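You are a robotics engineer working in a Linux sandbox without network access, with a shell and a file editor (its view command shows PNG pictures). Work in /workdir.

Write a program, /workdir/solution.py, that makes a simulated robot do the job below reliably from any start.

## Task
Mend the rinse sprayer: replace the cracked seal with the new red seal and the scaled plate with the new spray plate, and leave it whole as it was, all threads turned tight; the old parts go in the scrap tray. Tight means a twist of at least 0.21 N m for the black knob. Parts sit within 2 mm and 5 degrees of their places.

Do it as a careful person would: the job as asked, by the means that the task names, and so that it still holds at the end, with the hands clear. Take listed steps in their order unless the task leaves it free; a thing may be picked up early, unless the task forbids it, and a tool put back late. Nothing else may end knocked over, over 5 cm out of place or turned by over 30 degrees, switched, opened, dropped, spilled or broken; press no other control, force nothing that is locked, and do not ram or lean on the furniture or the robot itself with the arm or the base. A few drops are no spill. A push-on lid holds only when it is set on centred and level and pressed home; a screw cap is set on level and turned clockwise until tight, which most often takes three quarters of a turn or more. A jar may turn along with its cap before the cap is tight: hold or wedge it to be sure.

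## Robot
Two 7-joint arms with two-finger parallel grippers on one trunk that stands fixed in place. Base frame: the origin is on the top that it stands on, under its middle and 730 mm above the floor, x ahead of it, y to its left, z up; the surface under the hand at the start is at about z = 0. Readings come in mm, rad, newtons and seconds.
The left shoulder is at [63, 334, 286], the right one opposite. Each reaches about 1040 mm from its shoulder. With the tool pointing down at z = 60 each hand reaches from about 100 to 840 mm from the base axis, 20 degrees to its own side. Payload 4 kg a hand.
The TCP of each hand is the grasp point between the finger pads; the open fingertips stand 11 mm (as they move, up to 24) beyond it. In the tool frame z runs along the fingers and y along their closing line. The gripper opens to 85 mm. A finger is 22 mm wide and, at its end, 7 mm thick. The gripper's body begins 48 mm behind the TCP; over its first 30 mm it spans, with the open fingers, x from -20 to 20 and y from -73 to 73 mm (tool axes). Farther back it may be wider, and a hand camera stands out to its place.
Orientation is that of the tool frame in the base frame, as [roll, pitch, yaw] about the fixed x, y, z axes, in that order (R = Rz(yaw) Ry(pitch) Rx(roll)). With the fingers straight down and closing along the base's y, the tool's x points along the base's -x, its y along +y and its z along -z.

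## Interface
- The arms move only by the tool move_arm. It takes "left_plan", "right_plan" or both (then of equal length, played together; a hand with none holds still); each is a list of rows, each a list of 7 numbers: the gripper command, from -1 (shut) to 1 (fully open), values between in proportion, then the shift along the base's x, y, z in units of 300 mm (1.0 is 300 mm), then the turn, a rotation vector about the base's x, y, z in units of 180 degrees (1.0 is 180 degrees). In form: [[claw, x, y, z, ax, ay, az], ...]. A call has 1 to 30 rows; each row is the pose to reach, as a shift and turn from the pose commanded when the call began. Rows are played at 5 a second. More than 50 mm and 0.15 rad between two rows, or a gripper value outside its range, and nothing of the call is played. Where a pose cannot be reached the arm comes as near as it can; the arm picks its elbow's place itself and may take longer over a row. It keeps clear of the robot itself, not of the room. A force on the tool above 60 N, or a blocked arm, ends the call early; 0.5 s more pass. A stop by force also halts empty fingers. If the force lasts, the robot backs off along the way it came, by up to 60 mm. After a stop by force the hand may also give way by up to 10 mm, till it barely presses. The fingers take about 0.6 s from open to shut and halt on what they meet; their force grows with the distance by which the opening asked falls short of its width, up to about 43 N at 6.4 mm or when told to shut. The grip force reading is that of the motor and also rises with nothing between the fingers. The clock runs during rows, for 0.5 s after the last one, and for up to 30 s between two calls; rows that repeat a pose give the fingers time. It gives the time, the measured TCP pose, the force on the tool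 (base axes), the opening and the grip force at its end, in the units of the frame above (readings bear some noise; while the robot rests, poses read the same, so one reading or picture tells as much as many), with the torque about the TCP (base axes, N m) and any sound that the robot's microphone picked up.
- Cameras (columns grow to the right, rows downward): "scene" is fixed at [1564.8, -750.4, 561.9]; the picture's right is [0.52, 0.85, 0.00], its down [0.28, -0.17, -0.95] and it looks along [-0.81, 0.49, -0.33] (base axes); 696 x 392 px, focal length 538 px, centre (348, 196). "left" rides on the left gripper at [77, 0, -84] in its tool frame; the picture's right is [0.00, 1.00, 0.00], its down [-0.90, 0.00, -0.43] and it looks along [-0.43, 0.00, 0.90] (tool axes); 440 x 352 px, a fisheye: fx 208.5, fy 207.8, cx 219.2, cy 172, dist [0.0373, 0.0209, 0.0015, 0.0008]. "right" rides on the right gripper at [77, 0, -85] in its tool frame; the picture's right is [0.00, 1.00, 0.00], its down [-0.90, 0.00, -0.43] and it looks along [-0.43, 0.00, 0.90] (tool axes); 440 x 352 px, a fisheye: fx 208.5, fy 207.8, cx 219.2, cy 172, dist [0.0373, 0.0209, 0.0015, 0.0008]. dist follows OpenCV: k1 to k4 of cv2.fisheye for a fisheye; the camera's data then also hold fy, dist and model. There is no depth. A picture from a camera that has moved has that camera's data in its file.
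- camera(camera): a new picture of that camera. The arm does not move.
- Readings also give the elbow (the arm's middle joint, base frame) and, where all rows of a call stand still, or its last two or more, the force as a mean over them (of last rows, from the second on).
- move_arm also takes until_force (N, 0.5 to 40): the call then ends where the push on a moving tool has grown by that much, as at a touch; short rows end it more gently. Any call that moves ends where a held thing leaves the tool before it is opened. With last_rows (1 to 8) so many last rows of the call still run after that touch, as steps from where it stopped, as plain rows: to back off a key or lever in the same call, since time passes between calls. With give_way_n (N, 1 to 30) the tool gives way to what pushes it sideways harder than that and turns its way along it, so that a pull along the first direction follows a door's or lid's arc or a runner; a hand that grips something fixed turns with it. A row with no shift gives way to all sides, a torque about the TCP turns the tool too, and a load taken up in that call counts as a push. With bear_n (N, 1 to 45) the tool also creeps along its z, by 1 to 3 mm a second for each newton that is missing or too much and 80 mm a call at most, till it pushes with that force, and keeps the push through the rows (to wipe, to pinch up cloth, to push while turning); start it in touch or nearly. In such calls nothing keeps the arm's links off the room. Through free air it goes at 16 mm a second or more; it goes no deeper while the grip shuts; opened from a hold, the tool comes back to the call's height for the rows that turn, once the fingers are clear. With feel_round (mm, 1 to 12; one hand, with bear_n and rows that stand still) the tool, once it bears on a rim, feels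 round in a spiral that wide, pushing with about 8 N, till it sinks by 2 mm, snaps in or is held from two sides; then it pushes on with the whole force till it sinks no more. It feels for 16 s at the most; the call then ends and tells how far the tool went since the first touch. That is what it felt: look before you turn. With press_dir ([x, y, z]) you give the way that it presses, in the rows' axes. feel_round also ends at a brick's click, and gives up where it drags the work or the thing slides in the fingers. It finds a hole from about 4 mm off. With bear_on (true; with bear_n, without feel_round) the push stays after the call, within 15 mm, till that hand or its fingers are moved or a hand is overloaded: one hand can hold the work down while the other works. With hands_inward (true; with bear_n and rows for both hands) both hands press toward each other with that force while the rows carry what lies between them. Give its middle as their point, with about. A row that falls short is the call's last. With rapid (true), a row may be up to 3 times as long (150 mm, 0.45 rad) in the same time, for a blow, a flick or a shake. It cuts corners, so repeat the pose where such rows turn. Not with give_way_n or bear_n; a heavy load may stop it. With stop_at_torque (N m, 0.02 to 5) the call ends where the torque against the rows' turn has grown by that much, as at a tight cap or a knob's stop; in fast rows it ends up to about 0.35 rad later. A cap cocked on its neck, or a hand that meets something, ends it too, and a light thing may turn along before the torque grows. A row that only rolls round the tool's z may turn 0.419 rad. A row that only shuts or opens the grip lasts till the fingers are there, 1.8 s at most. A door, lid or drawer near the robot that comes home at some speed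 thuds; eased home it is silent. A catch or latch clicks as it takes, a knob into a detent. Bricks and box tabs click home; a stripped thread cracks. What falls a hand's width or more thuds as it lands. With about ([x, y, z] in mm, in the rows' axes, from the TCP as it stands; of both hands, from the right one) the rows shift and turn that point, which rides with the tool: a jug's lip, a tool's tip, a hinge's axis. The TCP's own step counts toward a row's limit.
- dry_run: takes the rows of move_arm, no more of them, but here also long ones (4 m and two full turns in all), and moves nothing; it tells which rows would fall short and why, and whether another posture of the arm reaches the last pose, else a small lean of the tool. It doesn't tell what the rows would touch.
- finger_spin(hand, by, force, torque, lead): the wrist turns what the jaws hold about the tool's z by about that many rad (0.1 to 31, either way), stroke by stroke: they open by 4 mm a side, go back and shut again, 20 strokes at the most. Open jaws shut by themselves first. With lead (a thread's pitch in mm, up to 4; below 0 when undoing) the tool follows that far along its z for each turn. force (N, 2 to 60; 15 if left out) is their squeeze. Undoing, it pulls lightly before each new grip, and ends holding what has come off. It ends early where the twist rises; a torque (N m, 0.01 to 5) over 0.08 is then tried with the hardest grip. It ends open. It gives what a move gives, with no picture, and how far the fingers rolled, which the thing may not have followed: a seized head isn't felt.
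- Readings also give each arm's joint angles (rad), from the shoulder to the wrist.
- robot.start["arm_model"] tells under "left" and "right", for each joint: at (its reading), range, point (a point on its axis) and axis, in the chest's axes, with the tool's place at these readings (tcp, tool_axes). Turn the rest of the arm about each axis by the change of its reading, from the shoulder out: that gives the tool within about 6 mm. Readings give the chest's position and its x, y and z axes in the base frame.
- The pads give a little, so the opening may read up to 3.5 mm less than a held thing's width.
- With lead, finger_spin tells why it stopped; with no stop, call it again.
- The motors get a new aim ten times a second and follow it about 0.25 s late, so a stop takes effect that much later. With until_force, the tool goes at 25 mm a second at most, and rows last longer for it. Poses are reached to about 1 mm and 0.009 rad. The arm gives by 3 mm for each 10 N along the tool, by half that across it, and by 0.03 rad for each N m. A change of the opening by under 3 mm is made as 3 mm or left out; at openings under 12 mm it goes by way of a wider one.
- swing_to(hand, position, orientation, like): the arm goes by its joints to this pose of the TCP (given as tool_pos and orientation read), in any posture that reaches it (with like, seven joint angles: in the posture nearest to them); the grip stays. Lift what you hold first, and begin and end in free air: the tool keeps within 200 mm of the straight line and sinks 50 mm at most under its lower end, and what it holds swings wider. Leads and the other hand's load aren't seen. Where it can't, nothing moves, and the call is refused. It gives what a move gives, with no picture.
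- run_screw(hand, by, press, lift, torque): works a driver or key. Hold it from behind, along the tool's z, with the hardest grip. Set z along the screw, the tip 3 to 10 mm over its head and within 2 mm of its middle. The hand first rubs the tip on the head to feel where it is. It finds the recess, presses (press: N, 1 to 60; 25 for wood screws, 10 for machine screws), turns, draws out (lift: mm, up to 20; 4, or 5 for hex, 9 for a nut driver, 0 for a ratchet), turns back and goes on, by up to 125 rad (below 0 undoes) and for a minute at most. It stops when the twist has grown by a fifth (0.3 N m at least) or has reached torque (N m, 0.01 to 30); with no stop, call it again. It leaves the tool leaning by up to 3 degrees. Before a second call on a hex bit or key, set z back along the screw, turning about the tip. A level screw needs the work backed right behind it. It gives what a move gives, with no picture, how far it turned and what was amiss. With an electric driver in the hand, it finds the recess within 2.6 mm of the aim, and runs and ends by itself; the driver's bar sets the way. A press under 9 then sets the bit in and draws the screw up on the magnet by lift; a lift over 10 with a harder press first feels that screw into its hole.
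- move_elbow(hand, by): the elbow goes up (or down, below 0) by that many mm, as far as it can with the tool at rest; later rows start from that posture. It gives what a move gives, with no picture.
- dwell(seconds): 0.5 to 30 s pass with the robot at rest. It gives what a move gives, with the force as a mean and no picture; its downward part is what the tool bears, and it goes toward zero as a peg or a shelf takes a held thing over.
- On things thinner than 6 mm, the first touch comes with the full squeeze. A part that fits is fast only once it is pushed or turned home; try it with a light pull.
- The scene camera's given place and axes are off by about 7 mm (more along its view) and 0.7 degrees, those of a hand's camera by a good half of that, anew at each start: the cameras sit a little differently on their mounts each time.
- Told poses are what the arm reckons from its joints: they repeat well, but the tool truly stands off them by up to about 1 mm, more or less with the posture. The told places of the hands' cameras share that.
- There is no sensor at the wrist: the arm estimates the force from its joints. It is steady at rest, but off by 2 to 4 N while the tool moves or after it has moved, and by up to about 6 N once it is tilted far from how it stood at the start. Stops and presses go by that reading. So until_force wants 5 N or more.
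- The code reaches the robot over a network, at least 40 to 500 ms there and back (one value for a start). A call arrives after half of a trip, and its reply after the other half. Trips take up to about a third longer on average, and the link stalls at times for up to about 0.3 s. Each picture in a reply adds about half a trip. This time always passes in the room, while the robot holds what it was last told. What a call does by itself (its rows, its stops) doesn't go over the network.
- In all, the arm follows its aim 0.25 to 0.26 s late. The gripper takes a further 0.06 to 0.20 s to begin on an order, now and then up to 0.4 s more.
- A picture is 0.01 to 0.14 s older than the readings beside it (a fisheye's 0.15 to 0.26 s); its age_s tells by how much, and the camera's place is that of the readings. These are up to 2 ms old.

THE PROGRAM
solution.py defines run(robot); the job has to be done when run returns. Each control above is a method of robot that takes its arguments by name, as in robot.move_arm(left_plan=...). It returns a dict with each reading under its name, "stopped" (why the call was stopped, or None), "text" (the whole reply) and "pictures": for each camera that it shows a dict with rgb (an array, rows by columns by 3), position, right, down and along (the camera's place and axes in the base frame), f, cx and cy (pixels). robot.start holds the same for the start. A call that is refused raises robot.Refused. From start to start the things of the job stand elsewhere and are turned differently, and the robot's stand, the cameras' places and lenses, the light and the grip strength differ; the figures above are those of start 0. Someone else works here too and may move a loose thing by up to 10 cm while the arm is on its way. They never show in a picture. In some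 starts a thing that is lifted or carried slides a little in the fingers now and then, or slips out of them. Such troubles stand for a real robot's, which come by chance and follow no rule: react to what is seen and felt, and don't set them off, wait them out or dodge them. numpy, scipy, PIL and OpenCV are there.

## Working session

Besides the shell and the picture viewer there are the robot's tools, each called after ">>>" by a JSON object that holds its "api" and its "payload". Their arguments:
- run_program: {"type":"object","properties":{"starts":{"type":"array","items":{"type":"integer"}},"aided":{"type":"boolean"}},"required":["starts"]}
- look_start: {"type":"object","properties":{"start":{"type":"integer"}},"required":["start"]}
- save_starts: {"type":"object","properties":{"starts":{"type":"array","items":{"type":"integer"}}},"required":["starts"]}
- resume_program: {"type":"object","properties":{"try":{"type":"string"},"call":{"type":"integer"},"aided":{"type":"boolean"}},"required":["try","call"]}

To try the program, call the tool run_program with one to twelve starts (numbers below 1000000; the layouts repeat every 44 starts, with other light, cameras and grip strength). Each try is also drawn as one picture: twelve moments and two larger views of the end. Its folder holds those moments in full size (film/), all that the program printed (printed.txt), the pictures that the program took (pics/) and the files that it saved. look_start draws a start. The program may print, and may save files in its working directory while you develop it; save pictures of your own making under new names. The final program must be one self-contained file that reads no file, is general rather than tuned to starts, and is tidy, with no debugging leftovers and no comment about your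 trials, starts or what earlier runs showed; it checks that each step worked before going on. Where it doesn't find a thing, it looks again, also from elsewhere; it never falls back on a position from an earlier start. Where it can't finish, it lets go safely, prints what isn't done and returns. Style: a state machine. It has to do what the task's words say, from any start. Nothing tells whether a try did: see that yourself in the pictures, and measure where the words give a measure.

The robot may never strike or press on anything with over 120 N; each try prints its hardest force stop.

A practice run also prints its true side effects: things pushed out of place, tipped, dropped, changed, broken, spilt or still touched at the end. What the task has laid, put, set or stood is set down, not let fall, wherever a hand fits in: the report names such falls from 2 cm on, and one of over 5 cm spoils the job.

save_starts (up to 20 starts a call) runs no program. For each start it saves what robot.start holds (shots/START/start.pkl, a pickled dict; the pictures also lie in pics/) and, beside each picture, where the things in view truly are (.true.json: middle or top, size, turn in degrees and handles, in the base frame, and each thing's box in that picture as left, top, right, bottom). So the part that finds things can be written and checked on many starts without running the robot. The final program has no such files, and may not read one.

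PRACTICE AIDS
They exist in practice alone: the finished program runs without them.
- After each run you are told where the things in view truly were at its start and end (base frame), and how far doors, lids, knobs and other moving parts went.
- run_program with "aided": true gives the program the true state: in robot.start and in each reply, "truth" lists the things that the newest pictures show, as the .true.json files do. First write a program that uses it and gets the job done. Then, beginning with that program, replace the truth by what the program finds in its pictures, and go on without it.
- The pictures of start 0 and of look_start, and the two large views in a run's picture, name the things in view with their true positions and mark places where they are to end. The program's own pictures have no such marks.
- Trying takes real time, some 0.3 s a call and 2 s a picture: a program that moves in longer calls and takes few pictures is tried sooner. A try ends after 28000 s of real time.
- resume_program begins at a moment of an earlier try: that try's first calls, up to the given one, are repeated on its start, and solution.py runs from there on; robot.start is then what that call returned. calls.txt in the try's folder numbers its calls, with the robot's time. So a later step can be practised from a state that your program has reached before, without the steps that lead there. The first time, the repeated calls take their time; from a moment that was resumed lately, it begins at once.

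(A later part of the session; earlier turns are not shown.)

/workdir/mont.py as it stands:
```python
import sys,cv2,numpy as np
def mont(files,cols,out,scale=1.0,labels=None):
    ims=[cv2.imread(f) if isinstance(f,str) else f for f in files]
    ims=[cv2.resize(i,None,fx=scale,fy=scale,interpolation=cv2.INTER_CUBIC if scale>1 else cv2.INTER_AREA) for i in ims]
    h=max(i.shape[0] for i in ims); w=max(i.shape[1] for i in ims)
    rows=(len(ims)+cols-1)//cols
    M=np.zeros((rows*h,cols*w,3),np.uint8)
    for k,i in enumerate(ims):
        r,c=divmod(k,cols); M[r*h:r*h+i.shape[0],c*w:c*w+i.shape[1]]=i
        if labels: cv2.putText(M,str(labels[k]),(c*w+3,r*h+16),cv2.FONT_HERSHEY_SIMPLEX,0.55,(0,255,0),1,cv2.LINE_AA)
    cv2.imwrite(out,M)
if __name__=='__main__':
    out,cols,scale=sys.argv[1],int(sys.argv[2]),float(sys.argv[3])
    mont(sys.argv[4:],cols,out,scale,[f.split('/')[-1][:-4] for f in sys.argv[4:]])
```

>>> {"api": "run_program", "payload": {"starts": [3,15], "aided": true}}

```text
start 3: the program ran to its end; ended at 116 s after 45 calls; force stops 0; side effects: spray knob is still touched; picture: runs/006_start3/film.png
truly, at the start (base frame, mm): rinse sprayer middle [519.0, 54.0, 85.0], turned 27.0 degrees; red seal middle [715.0, 94.0, 13.0], turned -7.0 degrees; spray plate middle [440.0, 185.0, 14.0], turned -26.0 degrees; blue guard ring middle [519.0, 54.0, 141.0], turned 27.0 degrees; black knob middle [519.0, 54.0, 152.0], turned 27.0 degrees; cracked seal middle [519.0, 54.0, 118.0], turned 27.0 degrees; scaled plate middle [519.0, 54.0, 129.0], turned 27.0 degrees; scrap tray top [301.0, -113.0, 12.0], turned 45.0 degrees; sprayer leaflet middle [283.0, 299.0, 133.0], turned 44.0 degrees; yellow prep board middle [515.0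, 98.0, 4.0], turned 45.0 degrees
truly, at the end (base frame, mm): rinse sprayer middle [519.0, 54.0, 85.0], turned 27.0 degrees; red seal middle [715.0, 94.0, 13.0], turned -7.0 degrees; spray plate middle [440.0, 185.0, 14.0], turned -26.0 degrees; blue guard ring middle [519.0, 54.0, 141.0], turned 27.0 degrees; black knob middle [519.0, 54.0, 219.0], turned -148.0 degrees; cracked seal middle [519.0, 54.0, 118.0], turned 27.0 degrees; scaled plate middle [519.0, 54.0, 129.0], turned 27.0 degrees; scrap tray top [301.0, -113.0, 12.0], turned 45.0 degrees; yellow prep board middle [515.0, 98.0, 4.0], turned 45.0 degrees; scrap tray middle [301.0, -113.0, 21.0], turned 45.0 degrees; sprayer leaflet middle [283.0, 299.0, 133.0], turned 44.0 degrees
, -1.62]
back t=64.0 p=[519.1, 54.6, 179.0] o=[3.142, 0.003, 2.384] F=[-0.9, -0.1, 0.4] T=[0.21, -0.15, -0.03] w=39.5 gf=0.1 stop=None [-0.044, 1.107, -1.468, 1.349, 1.098, 1.578, 2.616]
shut t=65.9 p=[519.1, 54.6, 178.7] o=[3.14, 0.002, 2.388] F=[-0.6, 0.7, 0.7] T=[0.03, -0.17, 0.05] w=27.5 gf=43.0 stop=None
roll t=71.2 p=[519.4, 53.9, 180.5] o=[3.14, 0.007, 1.712] F=[2.6, -2.0, 2.2] T=[-0.07, -0.11, -0.17] w=27.5 gf=42.4 stop=None [1.141, 0.911, 1.257, 1.405, -0.869, 1.428, -1.607]
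pull t=73.0 p=[519.3, 53.9, 180.5] o=[3.138, 0.005, 1.716] F=[1.3, -0.6, 1.3] T=[0.12, 0.04, -0.06] w=27.5 gf=42.8 stop=stopped in row 5 (left hand): the force on the tool changed by as much as was asked; the commanded pose now lies on the row's line, as far along as the tool got
back t=80.6 p=[519.4, 55.3, 181.1] o=[-3.142, 0.004, 2.388] F=[-0.3, 0.3, -0.7] T=[0.03, -0.01, -0.05] w=40.5 gf=0.0 stop=None [-0.047, 1.154, -1.552, 1.347, 1.161, 1.641, 2.585]
    [('black knob', [519.0, 54.0, 158.0], -170.0, 0), ('rinse sprayer', [519.0, 54.0, 85.0], 27.0, 0)] 263
shut t=82.7 p=[518.9, 54.9, 180.8] o=[3.142, 0.002, 2.391] F=[-0.4, 0.9, -0.2] T=[-0.04, -0.01, -0.15] w=27.5 gf=42.5 stop=None
roll t=88.0 p=[519.0, 54.6, 182.8] o=[3.14, 0.007, 1.709] F=[0.7, 0.4, 2.1] T=[0.03, 0.21, -0.12] w=27.5 gf=42.7 stop=None [1.148, 0.922, 1.285, 1.405, -0.887, 1.447, -1.592]
pull t=89.9 p=[519.1, 54.6, 182.8] o=[3.142, 0.005, 1.705] F=[0.3, -0.1, -0.9] T=[0.2, 0.07, -0.14] w=27.5 gf=42.8 stop=stopped in row 5 (left hand): the force on the tool changed by as much as was asked; the commanded pose now lies on the row's line, as far along as the tool got
back t=97.4 p=[518.7, 55.1, 182.3] o=[3.14, 0.003, 2.39] F=[-0.6, -0.1, 0.2] T=[0.12, -0.07, -0.12] w=40.5 gf=0.1 stop=None [-0.045, 1.105, -1.477, 1.347, 1.1, 1.587, 2.609]
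shut t=99.3 p=[518.6, 54.9, 182.6] o=[3.14, 0.003, 2.391] F=[-0.6, -0.2, 0.5] T=[0.09, -0.03, -0.1] w=28.0 gf=43.3 stop=None
roll t=104.5 p=[518.8, 54.0, 184.3] o=[3.136, 0.002, 1.71] F=[0.6, 0.5, 4.0] T=[0.24, 0.03, 0.0] w=28.0 gf=42.4 stop=None [1.168, 0.969, 1.372, 1.4, -0.944, 1.503, -1.56]
pull t=106.9 p=[518.8, 54.6, 191.5] o=[3.136, 0.0, 1.705] F=[-0.4, 0.1, -0.9] T=[0.13, -0.05, -0.22] w=28.0 gf=42.7 stop=None
    [('black knob', [518.0, 55.0, 167.0], 112.0, 0), ('rinse sprayer', [519.0, 54.0, 85.0], 27.0, 0)] 362
    [('black knob', [519.0, 54.0, 197.0], 112.0, 0), ('rinse sprayer', [519.0, 54.0, 85.0], 27.0, 0), ('blue guard ring', [519.0, 54.0, 141.0], 27.0, 0)] 369

start 15: the program ran to its end; ended at 126 s after 45 calls; force stops 0; side effects: spray knob is still touched; picture: runs/006_start15/film.png
truly, at the start (base frame, mm): rinse sprayer middle [554.0, -174.0, 85.0], turned -42.0 degrees; red seal middle [699.0, -96.0, 13.0], turned 78.0 degrees; spray plate middle [789.0, -320.0, 14.0], turned 102.0 degrees; blue guard ring middle [554.0, -174.0, 141.0], turned -42.0 degrees; black knob middle [554.0, -174.0, 152.0], turned -42.0 degrees; cracked seal middle [554.0, -174.0, 118.0], turned -42.0 degrees; scaled plate middle [554.0, -174.0, 129.0], turned -42.0 degrees; scrap tray top [303.0, -195.0, 12.0], turned 0.0 degrees; scrap tray middle [303.0, -195.0, 21.0], turned 0.0 degrees; sprayer leaflet middle [662.0, 122.0, 133.0], turned -2.0 degrees
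truly, at the end (base frame, mm): rinse sprayer middle [554.0, -174.0, 85.0], turned -42.0 degrees; red seal middle [699.0, -96.0, 13.0], turned 78.0 degrees; spray plate middle [789.0, -320.0, 14.0], turned 102.0 degrees; blue guard ring middle [554.0, -174.0, 141.0], turned -42.0 degrees; black knob middle [554.0, -174.0, 218.0], turned 147.0 degrees; cracked seal middle [554.0, -174.0, 118.0], turned -42.0 degrees; scaled plate middle [554.0, -174.0, 129.0], turned -42.0 degrees; scrap tray top [303.0, -195.0, 12.0], turned 0.0 degrees; yellow prep board middle [603.0, -196.0, 4.0], turned 0.0 degrees; scrap tray middle [303.0, -195.0, 21.0], turned 0.0 degrees; sprayer leaflet middle [662.0, 122.0, 133.0], turned -2.0 degrees
truly, parts that move: brown carton left bottom flap turns from 90 (shut) to 0 (open) degrees: 0 at the start, 0 to 0 on the way, 0 at the end; brown carton front bottom flap turns from 90 (shut) to 0 (open) degrees: 0 at the start, 0 to 0 on the way, 0 at the end; brown carton back bottom flap turns from 90 (shut) to 0 (open) degrees: 0 at the start, 0 to 0 on the way, 0 at the end; brown carton right bottom flap turns from 90 (shut) to 0 (open) degrees: -0 at the start, -0 to -0 on the way, -0 at the end
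] o=[3.138, -0.002, -2.007] F=[1.2, 1.6, -2.4] T=[-0.05, 0.17, 0.17] w=40.0 gf=0.1 stop=None [3.016, -0.686, 2.47, 1.459, 0.445, 1.154, -2.625]
shut t=72.5 p=[554.7, -174.7, 179.1] o=[3.141, -0.002, -2.007] F=[2.6, 0.1, 0.4] T=[-0.01, 0.17, 0.21] w=27.6 gf=35.9 stop=None
roll t=78.4 p=[554.2, -174.9, 180.0] o=[3.14, -0.002, -2.679] F=[2.6, -0.5, -1.1] T=[0.19, 0.21, -0.03] w=27.6 gf=34.7 stop=None [2.787, -1.262, 1.389, 1.466, 1.272, 1.775, 2.433]
pull t=80.3 p=[554.3, -174.9, 180.0] o=[3.136, -0.002, -2.682] F=[0.7, -0.3, -0.7] T=[0.26, 0.16, -0.03] w=27.6 gf=35.1 stop=stopped in row 6 (right hand): the force on the tool changed by as much as was asked; the commanded pose now lies on the row's line, as far along as the tool got
back t=88.5 p=[553.6, -173.9, 180.3] o=[3.142, 0.0, -2.006] F=[1.1, 1.1, -1.8] T=[0.22, 0.1, -0.1] w=40.4 gf=0.1 stop=None [3.061, -0.661, 2.555, 1.459, 0.384, 1.136, -2.576]
    [('black knob', [554.0, -174.0, 158.0], 121.0, 0), ('rinse sprayer', [554.0, -174.0, 85.0], -42.0, 0)] 274
shut t=90.2 p=[554.7, -174.3, 180.3] o=[-3.14, 0.0, -2.004] F=[4.9, 1.4, -2.1] T=[0.14, 0.16, -0.14] w=27.2 gf=35.2 stop=None
roll t=96.3 p=[554.4, -174.5, 181.6] o=[3.138, 0.0, -2.682] F=[2.5, -1.3, -2.6] T=[0.24, 0.18, -0.08] w=27.2 gf=34.4 stop=None [2.786, -1.251, 1.398, 1.466, 1.264, 1.765, 2.433]
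pull t=98.2 p=[554.4, -174.5, 181.6] o=[3.14, 0.0, -2.677] F=[0.0, -0.7, -2.2] T=[0.16, 0.1, -0.02] w=27.2 gf=35.5 stop=stopped in row 6 (right hand): the force on the tool changed by as much as was asked; the commanded pose now lies on the row's line, as far along as the tool got
back t=106.3 p=[553.4, -174.2, 182.0] o=[3.14, -0.003, -2.005] F=[1.7, 0.3, -2.5] T=[0.29, 0.33, 0.08] w=40.4 gf=0.1 stop=None [3.063, -0.66, 2.559, 1.454, 0.38, 1.145, -2.573]
shut t=107.7 p=[554.3, -174.5, 182.2] o=[-3.14, -0.002, -2.004] F=[4.4, -0.6, -3.7] T=[0.21, 0.36, -0.04] w=28.0 gf=35.0 stop=None
roll t=113.6 p=[553.9, -175.0, 182.7] o=[3.134, -0.002, -2.686] F=[0.7, 0.5, 0.2] T=[-0.12, 0.24, -0.03] w=28.0 gf=35.3 stop=None [2.782, -1.244, 1.405, 1.464, 1.253, 1.759, 2.433]
pull t=116.0 p=[554.1, -174.6, 191.2] o=[3.136, 0.0, -2.69] F=[0.6, 1.3, -1.6] T=[-0.2, 0.12, 0.02] w=28.0 gf=35.1 stop=None
    [('black knob', [554.0, -174.0, 168.0], 44.0, 0), ('rinse sprayer', [554.0, -174.0, 85.0], -42.0, 0)] 376
    [('black knob', [554.0, -174.0, 198.0], 44.0, 0), ('rinse sprayer', [554.0, -174.0, 85.0], -42.0, 0), ('blue guard ring', [554.0, -174.0, 141.0], -42.0, 0)] 381
```

```bash
cd /workdir; cut -c1-190 runs/006_start3/printed.txt | sed -n 1,12p; cut -c1-190 runs/006_start15/printed.txt | sed -n 1,9p; python3 mont.py v/a.png 3 1.4 $(ls runs/006_start3/pics/*_left.png | tail -3) $(ls runs/006_start15/pics/*_right.png | tail -3)
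```

```text
t=7.1 p=[519.1, 53.8, 239.6] o=[-3.14, -0.002, 2.391] F=[-0.3, 0.6, 0.2] T=[0.02, 0.09, -0.05] w=40.5 gf=0.2 stop=None [-0.021, 1.044, -1.525, 1.234, 1.056, 1.7, 2.656]
t=8.7 p=[518.7, 54.4, 174.4] o=[3.14, 0.003, 2.391] F=[-0.3, -0.7, -1.5] T=[0.26, -0.04, 0.0] w=40.5 gf=0.0 stop=None
shut t=10.3 p=[519.0, 54.7, 174.6] o=[3.138, 0.005, 2.393] F=[0.0, -0.7, -1.2] T=[0.26, -0.03, 0.01] w=27.5 gf=42.4 stop=None
roll t=15.7 p=[519.3, 54.1, 176.6] o=[3.14, 0.01, 1.712] F=[2.6, -0.3, 2.6] T=[-0.16, 0.16, -0.14] w=27.5 gf=42.8 stop=None [1.126, 0.888, 1.201, 1.414, -0.836, 1.389, -1.627]
back t=22.1 p=[519.1, 55.0, 175.9] o=[-3.137, 0.003, 2.384] F=[-0.6, -0.9, -1.6] T=[0.16, -0.1, -0.06] w=39.5 gf=0.0 stop=None [-0.049, 1.176, -1.573, 1.354, 1.183, 1.649, 2.576]
    [('black knob', [519.0, 54.0, 153.0], -13.0, 0), ('rinse sprayer', [519.0, 54.0, 85.0], 27.0, 0)] 59
shut t=24.3 p=[519.0, 54.7, 175.2] o=[-3.14, 0.0, 2.388] F=[-1.2, -1.3, -0.6] T=[0.25, -0.15, -0.04] w=27.2 gf=42.0 stop=None
roll t=29.7 p=[519.2, 54.3, 177.1] o=[3.139, 0.005, 1.711] F=[1.4, 0.4, 1.0] T=[-0.02, 0.01, -0.14] w=27.2 gf=43.1 stop=None [1.143, 0.918, 1.257, 1.41, -0.873, 1.424, -1.602]
back t=36.1 p=[519.5, 55.1, 176.6] o=[-3.141, 0.003, 2.388] F=[-1.0, -1.8, -0.5] T=[0.4, -0.25, 0.01] w=40.5 gf=0.0 stop=None [-0.047, 1.173, -1.567, 1.354, 1.183, 1.649, 2.573]
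shut t=37.9 p=[519.1, 54.6, 176.8] o=[3.14, 0.004, 2.391] F=[-1.2, -1.4, 0.4] T=[0.26, -0.15, -0.09] w=27.5 gf=42.1 stop=None
roll t=43.3 p=[519.2, 54.1, 178.6] o=[3.136, 0.007, 1.712] F=[2.2, 0.2, 1.5] T=[-0.03, -0.26, -0.02] w=27.5 gf=42.9 stop=None [1.145, 0.915, 1.26, 1.412, -0.873, 1.422, -1.604]
back t=49.9 p=[519.0, 54.9, 177.8] o=[3.141, 0.002, 2.388] F=[-0.9, -0.2, 0.4] T=[0.23, -0.1, -0.08] w=40.8 gf=0.0 stop=None [-0.044, 1.173, -1.571, 1.351, 1.182, 1.655, 2.574]
t=10.7 p=[554.1, -173.5, 239.6] o=[-3.138, 0.002, -2.002] F=[1.6, 0.6, -3.0] T=[0.04, 0.2, -0.05] w=40.4 gf=0.0 stop=None [3.058, -0.6, 2.538, 1.356, 0.344, 1.285, -2.536]
t=12.3 p=[553.8, -174.7, 174.0] o=[3.138, -0.002, -2.005] F=[1.1, -0.8, -0.2] T=[0.17, 0.21, 0.16] w=40.4 gf=0.1 stop=None
shut t=13.7 p=[554.4, -174.9, 174.3] o=[-3.141, -0.002, -2.005] F=[3.4, -0.8, -0.5] T=[0.11, 0.18, 0.23] w=28.0 gf=35.1 stop=None
roll t=19.7 p=[554.1, -174.9, 175.5] o=[3.14, -0.005, -2.686] F=[0.8, -0.7, -1.2] T=[0.19, 0.14, 0.01] w=28.0 gf=35.3 stop=None [2.789, -1.272, 1.389, 1.47, 1.281, 1.777, 2.421]
back t=26.8 p=[554.0, -174.1, 175.5] o=[3.14, 0.0, -2.003] F=[-0.5, 1.5, -1.4] T=[-0.03, 0.05, 0.2] w=40.0 gf=0.0 stop=None [3.007, -0.693, 2.452, 1.468, 0.461, 1.147, -2.634]
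    [('black knob', [554.0, -174.0, 153.0], -81.0, 0), ('rinse sprayer', [554.0, -174.0, 85.0], -42.0, 0)] 66
shut t=28.4 p=[554.7, -174.8, 175.1] o=[3.141, 0.002, -2.0] F=[2.2, 0.1, -1.2] T=[0.0, 0.13, 0.2] w=27.2 gf=35.1 stop=None
roll t=34.4 p=[554.3, -174.7, 176.0] o=[3.141, -0.005, -2.683] F=[3.2, 0.1, -0.9] T=[0.09, 0.32, 0.24] w=27.2 gf=35.2 stop=None [2.789, -1.267, 1.395, 1.47, 1.278, 1.773, 2.426]
back t=41.5 p=[554.0, -174.6, 176.7] o=[-3.141, 0.0, -2.009] F=[0.4, 0.7, -0.9] T=[0.05, -0.02, -0.1] w=40.4 gf=0.0 stop=None [3.023, -0.684, 2.484, 1.464, 0.438, 1.143, -2.621]
```

View /workdir/v/a.png

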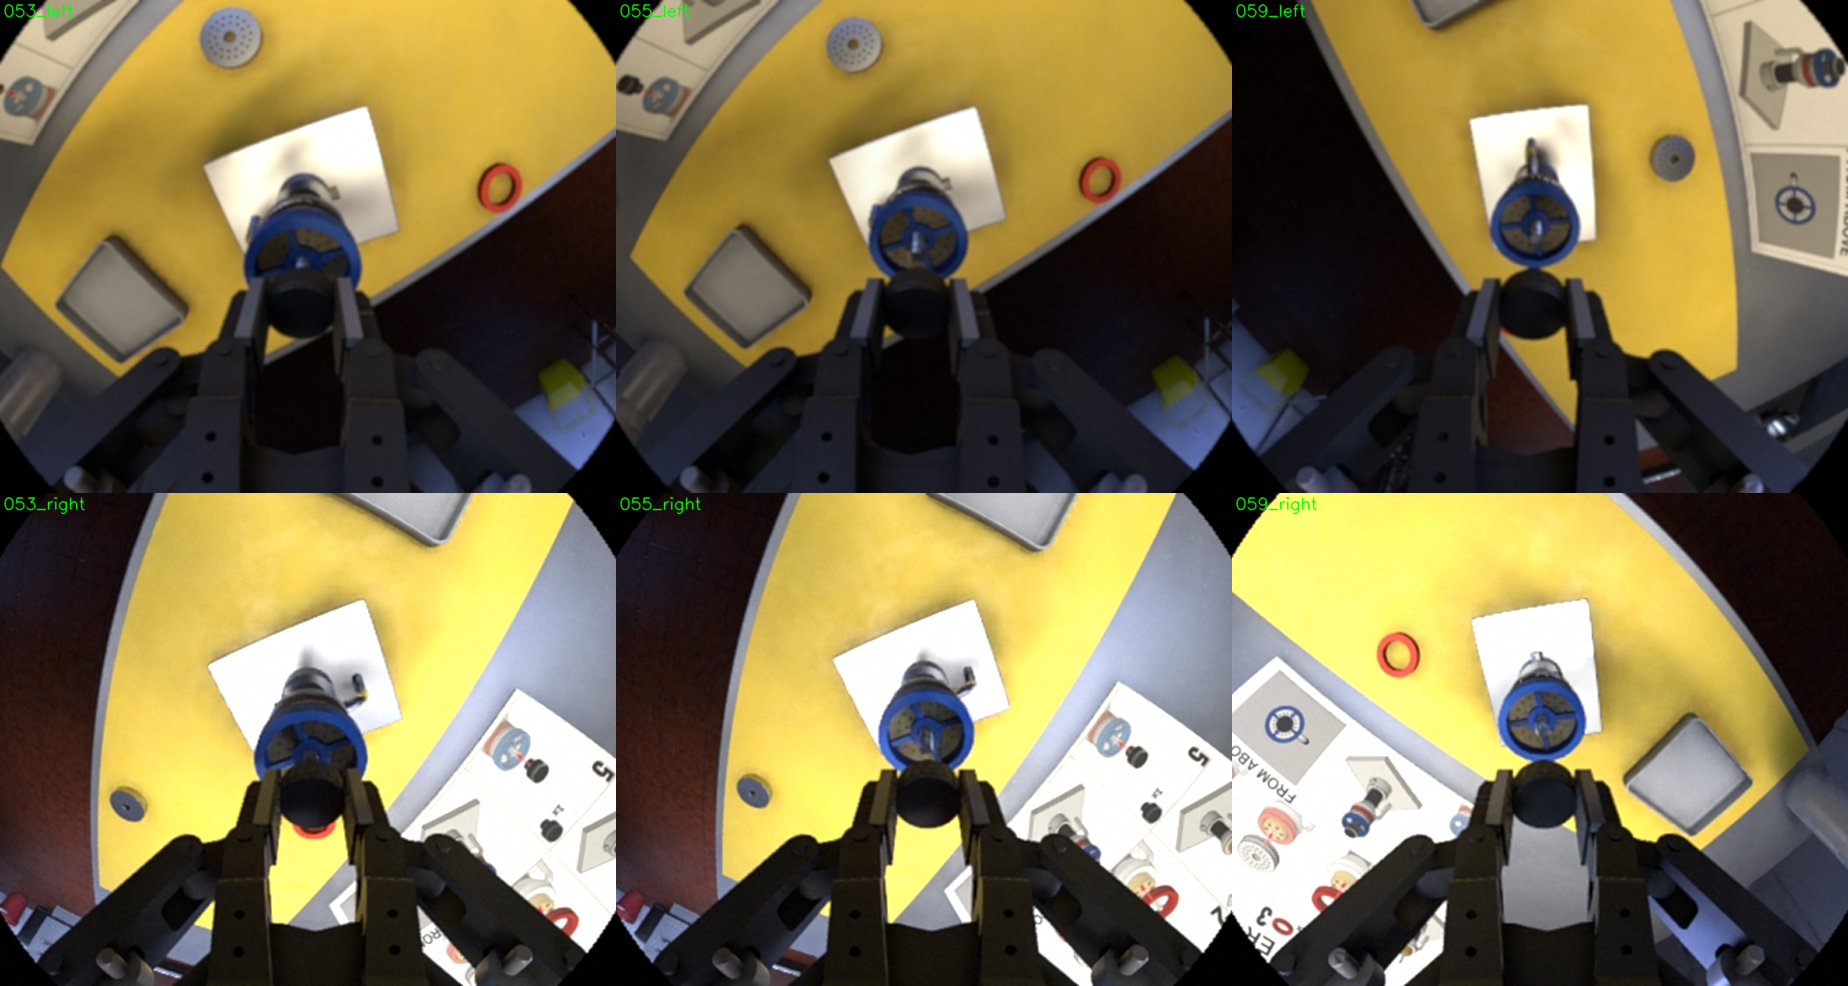

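View /workdir/runs/006_start3/film.png

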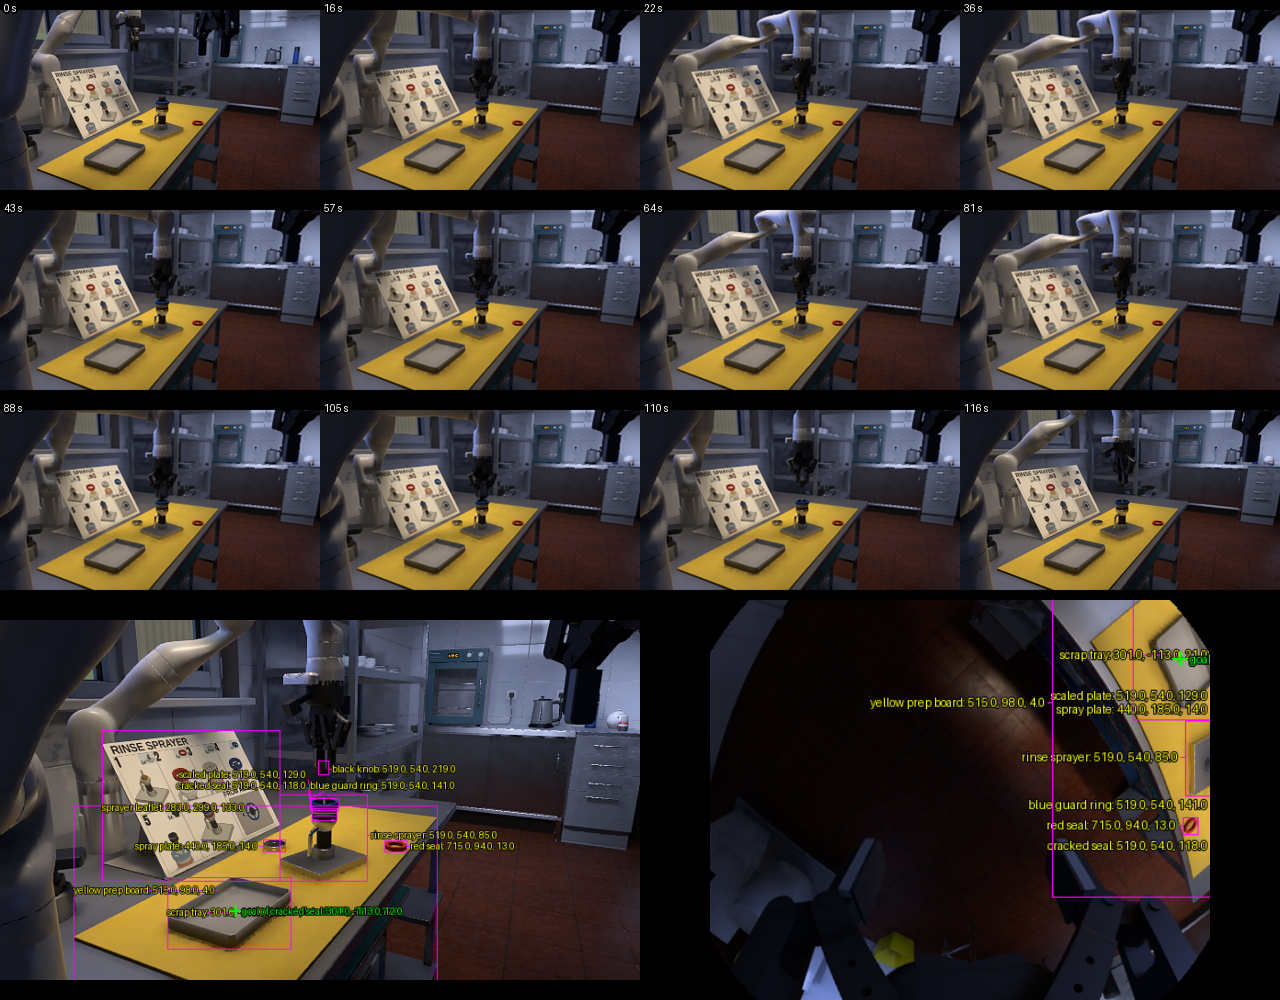

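```bash
cd /workdir; cat > base.py <<'E'
import numpy as np, cv2, pickle, time
from scipy.spatial.transform import Rotation as Rot
SHOULDER={'left':np.array([60.,330,286]),'right':np.array([60.,-330,286])}
def wrap(a): return (a+np.pi)%(2*np.pi)-np.pi
def frame(psi,lean=0.0):
    return (Rot.from_euler('z',psi)*Rot.from_euler('y',-lean)).as_matrix()@np.diag([1.,-1,-1])
def tip(w): return float(np.interp(w,[0,28,50,58,85],[24,23.5,21,19.3,10.8]))
def unit(a): return np.array([np.cos(a),np.sin(a)])
class Arm:
    def __init__(s,robot,h):
        s.r=robot; s.h=h; s.last=robot.start; s.w=85.; s.shots=[]; s.truth={}; s.T0=time.time(); s.note(robot.start)
    def note(s,rep):
        if 'left_tool_pos' in rep: s.last=rep
        for t in rep.get('truth') or []:
            if 'centre' in t: s.truth[t['name']]=t
        for k in rep:
            if 'sound' in k or 'heard' in k: print('   SOUND',k,rep[k])
        return rep
    def get(s,k): return s.last[s.h+'_'+k]
    @property
    def p(s): return np.array(s.get('tool_pos'),float)
    @property
    def R(s): return Rot.from_euler('xyz',s.get('orientation')).as_matrix()
    def az(s,p): d=np.array(p[:2])-SHOULDER[s.h][:2]; return np.arctan2(d[1],d[0])
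    @property
    def psi(s):
        R=s.R; a=np.arctan2(R[0,1],-R[1,1]); g=s.az(s.p)+(-1 if s.h=='left' else 1)*s.get('joint angles')[6]
        return g+wrap(a-g)
    @property
    def lean(s): return float(np.arcsin(s.R[2,0]))
    def log(s,tag):
        L=s.last; g=s.get
        print(f"{tag}: t={L['t']} p={g('tool_pos')} psi={s.psi:.3f} F={g('wrist_force')} Tz={g('wrist_torque')[2]} w={g('grip_width')} gf={g('gripper_force')} el={int(g('elbow')[2])} q7={g('joint angles')[6]:.2f} {(L['stopped'] or '')[:110]}")
    def tr(s,*names): print('    ',[(n,s.truth[n]['centre'],s.truth[n]['yaw'],s.truth[n]['tilt']) for n in names],round(time.time()-s.T0))
    def play(s,rows,**kw):
        return s.note(s.r.move_arm(**{s.h+'_plan':[[float(v) for v in r] for r in rows]},**kw))
    def go(s,p,psi=None,lean=0.,w=None,step=45,hold=0,**kw):
        if w is not None: s.w=w
        p=np.array(p,float)
        while True:
            p0,R0,a0,l0=s.p,s.R,s.psi,s.lean
            a=a0 if psi is None else psi
            n=int(max(1,np.ceil(np.linalg.norm(p-p0)/step),np.ceil(np.hypot(a-a0,lean-l0)/0.135)))
            rows=[[s.w/42.5-1,*((p-p0)*k/n/300),*(Rot.from_matrix(frame(a0+(a-a0)*k/n,l0+(lean-l0)*k/n)@R0.T).as_rotvec()/np.pi)] for k in range(1,n+1)]
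            rows+=[rows[-1]]*hold
            r=s.play(rows[:30],**kw)
            if n<=30 or r['stopped']: return r
    def shift(s,d=(0,0,0),w=None,step=45,hold=0,**kw):
        if w is not None: s.w=w
        d=np.array(d,float); n=int(min(30-hold,max(1,np.ceil(np.linalg.norm(d)/step))))
        rows=[[s.w/42.5-1,*(d*k/n/300),0,0,0] for k in range(1,n+1)]
        return s.play(rows+[rows[-1]]*hold,**kw)
    def roll(s,a,dz=0,step=0.41,**kw):
        n=int(np.ceil(abs(a)/step))
        return s.play([[s.w/42.5-1,0,0,dz*k/n/300,0,0,a*k/n/np.pi] for k in range(1,n+1)],**kw)
    def shot(s,tag='',c=None):
        c=c or s.h
        rep=s.note(s.r.camera(camera=c))
        s.shots.append(dict(tag=tag,cam=c,hand=s.h,pic=rep['pictures'][c],truth=dict(s.truth),state={k:v for k,v in s.last.items() if k not in('pictures','text','truth')}))
        return rep
    def save(s,name='shots.pkl'): pickle.dump(s.shots,open(name,'wb'))
E
cat > exp1.py <<'E'
def run(robot):
    T={t['name']:t for t in robot.start['truth'] if 'centre' in t}
    c=np.array(T['rinse sprayer']['centre'][:2])
    h='left' if c[1]>-100 else 'right'; o='right' if h=='left' else 'left'
    a=Arm(robot,h)
    try: job(robot,a,h,o)
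    finally: a.save()
def job(robot,a,h,o):
    b=Arm(robot,o); sg=1 if o=='left' else -1
    b.go([300,sg*430,400]); a.last=b.last
    def at(n): return np.array(a.truth[n]['centre'][:2])
    c=at('rinse sprayer'); az=a.az(c); HI=205
    a.go([*c,330],az); a.log('high'); a.shot('high'); a.shot('scene','scene')
    for dphi,off,z in [(-1.9,0,195),(-0.6,55,190),(0.6,0,230),(1.9,50,185)]:
        a.go([*(c-off*unit(az+dphi)),z],az+dphi,hold=1); a.log('cal'); a.shot('cal')
    c=at('rinse sprayer')
    a.go([*c,195],az-2.1,w=40); a.go([*c,174],az-2.1,hold=2); a.log('on knob')
    for i in range(12):
        a.shift(w=20); a.roll(4.2,1.25*4.2/6.283); a.log('roll')
        if i>=8:
            z0=a.p[2]
            r=a.shift([0,0,8],step=1,until_force=6); a.log('pull')
            if not r['stopped']: break
        a.shift(w=38); a.go([*c,174+1.25*4.2/6.283*(i+1)],az-2.1) if i%4==3 else a.roll(-4.2)
    # parking places
    tray=a.truth.get('scrap tray') or [t for t in robot.start['truth'] if t['name']=='scrap tray'][0]
    tc=np.array((tray.get('centre') or tray['top'])[:2]); u=unit(np.radians(tray['yaw'])); v=np.array([-u[1],u[0]])
    bc=tc+300*u
    def spot(taken):
        best=None
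        for x in np.arange(-420,421,10):
            for y in np.arange(-130,131,10):
                p=bc+x*u+y*v
                if np.linalg.norm(p-SHOULDER[h][:2])>660 or np.linalg.norm(p-SHOULDER[h][:2])<330: continue
                if np.linalg.norm(p-c)<150 or (abs((p-tc)@u)<140 and abs((p-tc)@v)<120): continue
                if min(np.linalg.norm(p-q) for q in taken)<105: continue
                s=np.linalg.norm(p-c)+0.3*abs(y)
                if best is None or s<best[0]: best=(s,p)
        return best[1]
    def heading(p):
        away=np.arctan2(*(p-c)[::-1]); z=a.az(p)
        if np.linalg.norm(p-c)>200: return z
        cands=[z+d for d in np.linspace(-2.3,2.3,47)]
        return min(cands,key=lambda x:abs(wrap(x-away))+0.2*abs(x-z))
    def setdown(p,z,w,name,lean=0,psi=None):
        psi=heading(p) if psi is None else psi
        a.go([*p,HI],psi,lean) if not lean else a.go([*(p-80*unit(psi)),HI],psi,lean)
        a.go([*p,z+45],psi,lean); a.shot('held '+name); a.tr(name)
        a.go([*p,z+8],psi,lean,hold=1)
        a.shift([0,0,-14],step=1.2,until_force=6); a.log('set '+name+f' expect {z}')
        a.shift(w=w,hold=1); a.shift([0,0,25]); a.shot('set '+name); a.tr(name)
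        a.go([*(p-(80 if lean else 0)*unit(psi)),HI],psi,lean)
    a.shift([0,0,30],step=8)
    taken=[at('red seal'),at('spray plate')]
    pk=spot(taken); taken.append(pk); pr=spot(taken)
    setdown(pk,174-140+8,44,'black knob')
    def lift_off(name,zb,w,gw):
        c=at('rinse sprayer')
        a.go([*(c-50*unit(az)),HI-15],az); a.shot('top '+name); a.go([*c,HI-15],az,w=w+16,hold=1); a.shot('top '+name)
        c=at('rinse sprayer')
        a.go([*c,zb+2+tip(w)],az,hold=2); a.log('at '+name)
        a.shift(w=gw,hold=2); a.log('grip')
        a.shift([0,0,12],step=1,until_force=14); a.log('lift')
        if a.last['stopped']: a.shot('stuck'); a.tr(name,'rinse sprayer'); a.shift([0,0,12],step=1,until_force=14); a.log('lift2')
        a.shift([0,0,HI-a.p[2]],step=10); a.shot('lifted '+name); a.tr(name,'rinse sprayer','cracked seal')
    lift_off('blue guard ring',135,58,50); psi_ring=a.psi
    setdown(pr,8+2+tip(58),74,'blue guard ring'); psi_set=a.psi
    for name,zb,k in [('scaled plate',123,1),('cracked seal',113,-1)]:
        lift_off(name,zb,50,42 if k>0 else 47)
        if a.truth.get('scrap tray'): tc=at('scrap tray')
        sgn=np.sign((SHOULDER[h][:2]-tc)@u)
        p=tc+sgn*42*u+k*28*v
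        d=np.linalg.norm(p-SHOULDER[h][:2]); lean=max(0,np.arcsin((d-700)/330))
        psi=a.az(p)
        print('tray',p,d,lean)
        z=12+(2+tip(50))*np.cos(lean)+25*np.sin(lean)
        setdown(p-(tip(50)-3)*np.sin(lean)*unit(psi),z,58,name,lean,psi)
    a.go([*(c-50*unit(az)),HI-15],az); a.shot('top bare'); a.go([*c,HI-15],az,hold=1); a.shot('top bare')
    a.go([*(c-60*unit(az)),160],az); a.shot('top bare'); a.go([*(c-60*unit(az)),HI],az)
    def pick(name,w,gw,zt,psi=None):
        p=at(name); psi=heading(p) if psi is None else psi
        a.go([*(p-40*unit(psi)),HI],psi,w=w+18); a.shot('far '+name); p=at(name)
        a.go([*p,HI],psi); a.go([*p,70],psi,hold=1); a.shot('near '+name); a.tr(name); p=at(name)
        a.go([*p,zt],psi,hold=2); a.log('at '+name); a.shot('at '+name)
        a.shift(w=gw,hold=2); a.log('grip')
        a.shift([0,0,30]); a.shot('held '+name); a.tr(name); a.log('up')
        a.go([*p,HI],psi)
    def insert(name,zb,zt,w,psi,push):
        c=at('rinse sprayer')
        a.go([*(c-45*unit(psi)),HI],psi); a.shot('beside '+name); c=at('rinse sprayer')
        a.go([*c,166+zt],psi,hold=2); a.shot('over '+name); a.tr(name,'rinse sprayer'); a.log('over')
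        for i in range(3):
            a.shift([0,0,max(-30,zb+zt-4-a.p[2])],step=1.5,until_force=6); a.log(f'down {name} seat {zb+zt}')
            if a.last['stopped']: break
        if a.p[2]>zb+zt+12:
            r=a.shift(hold=3,bear_n=10,feel_round=4); a.log('feel'); print({k:v for k,v in r.items() if not k.startswith(('left_','right_','chest')) and k not in('text','truth')})
            for i in range(3):
                a.shift([0,0,max(-30,zb+zt-4-a.p[2])],step=1.5,until_force=6); a.log(f'down {name} seat {zb+zt}')
                if a.last['stopped']: break
        a.shot('touch '+name); a.tr(name,'rinse sprayer')
        if push:
            a.shift([0,0,-14],step=1,until_force=push); a.log('push')
            a.shift(w=w+16,hold=1); a.shift([0,0,HI-15-a.p[2]]); a.shot('done '+name); a.tr(name,'rinse sprayer')
            a.go([*c,HI])
    pick('red seal',50,47,8+2+tip(50)); insert('red seal',113,2+tip(50),50,az,20)
    pick('spray plate',50,42,8+2+tip(50)); insert('spray plate',123,2+tip(50),50,az,20)
    pick('blue guard ring',58,50,8+2+tip(58),psi_set); insert('blue guard ring',135,2+tip(58),58,psi_ring,15)
    pick('black knob',28,20,42); insert('black knob',140,34,28,az+2.1,0)
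    c=at('rinse sprayer')
    a.shift([0,0,-1])
    for i in range(14):
        if i: a.shift(w=20)
        a.log('pre')
        r=a.roll(-4.2,-1.25*4.2/6.283,step=0.2 if i>=8 else 0.41,stop_at_torque=0.2); a.log('tighten')
        if i%2==0 or r['stopped']: a.shot('tighten'); a.tr('black knob','rinse sprayer','blue guard ring')
        if r['stopped'] and i>5: break
        a.shift(w=38); a.roll(az+2.1-a.psi)
    a.shift(w=38); a.roll(az+0.8-a.psi)
    for tq in [0.25,0.35]:
        r=a.note(robot.finger_spin(hand=h,by=1.5,force=40,lead=1.25,torque=tq)); a.log('spin'); print({k:v for k,v in r.items() if not k.startswith(('left_','right_','chest')) and k not in('text','truth')})
        a.shot('tight'); a.tr('black knob','rinse sprayer','blue guard ring')
    a.shift(w=60); a.shift([0,0,40]); a.shot('end')
E
cat base.py exp1.py > solution.py
```

```text
(no output)
```

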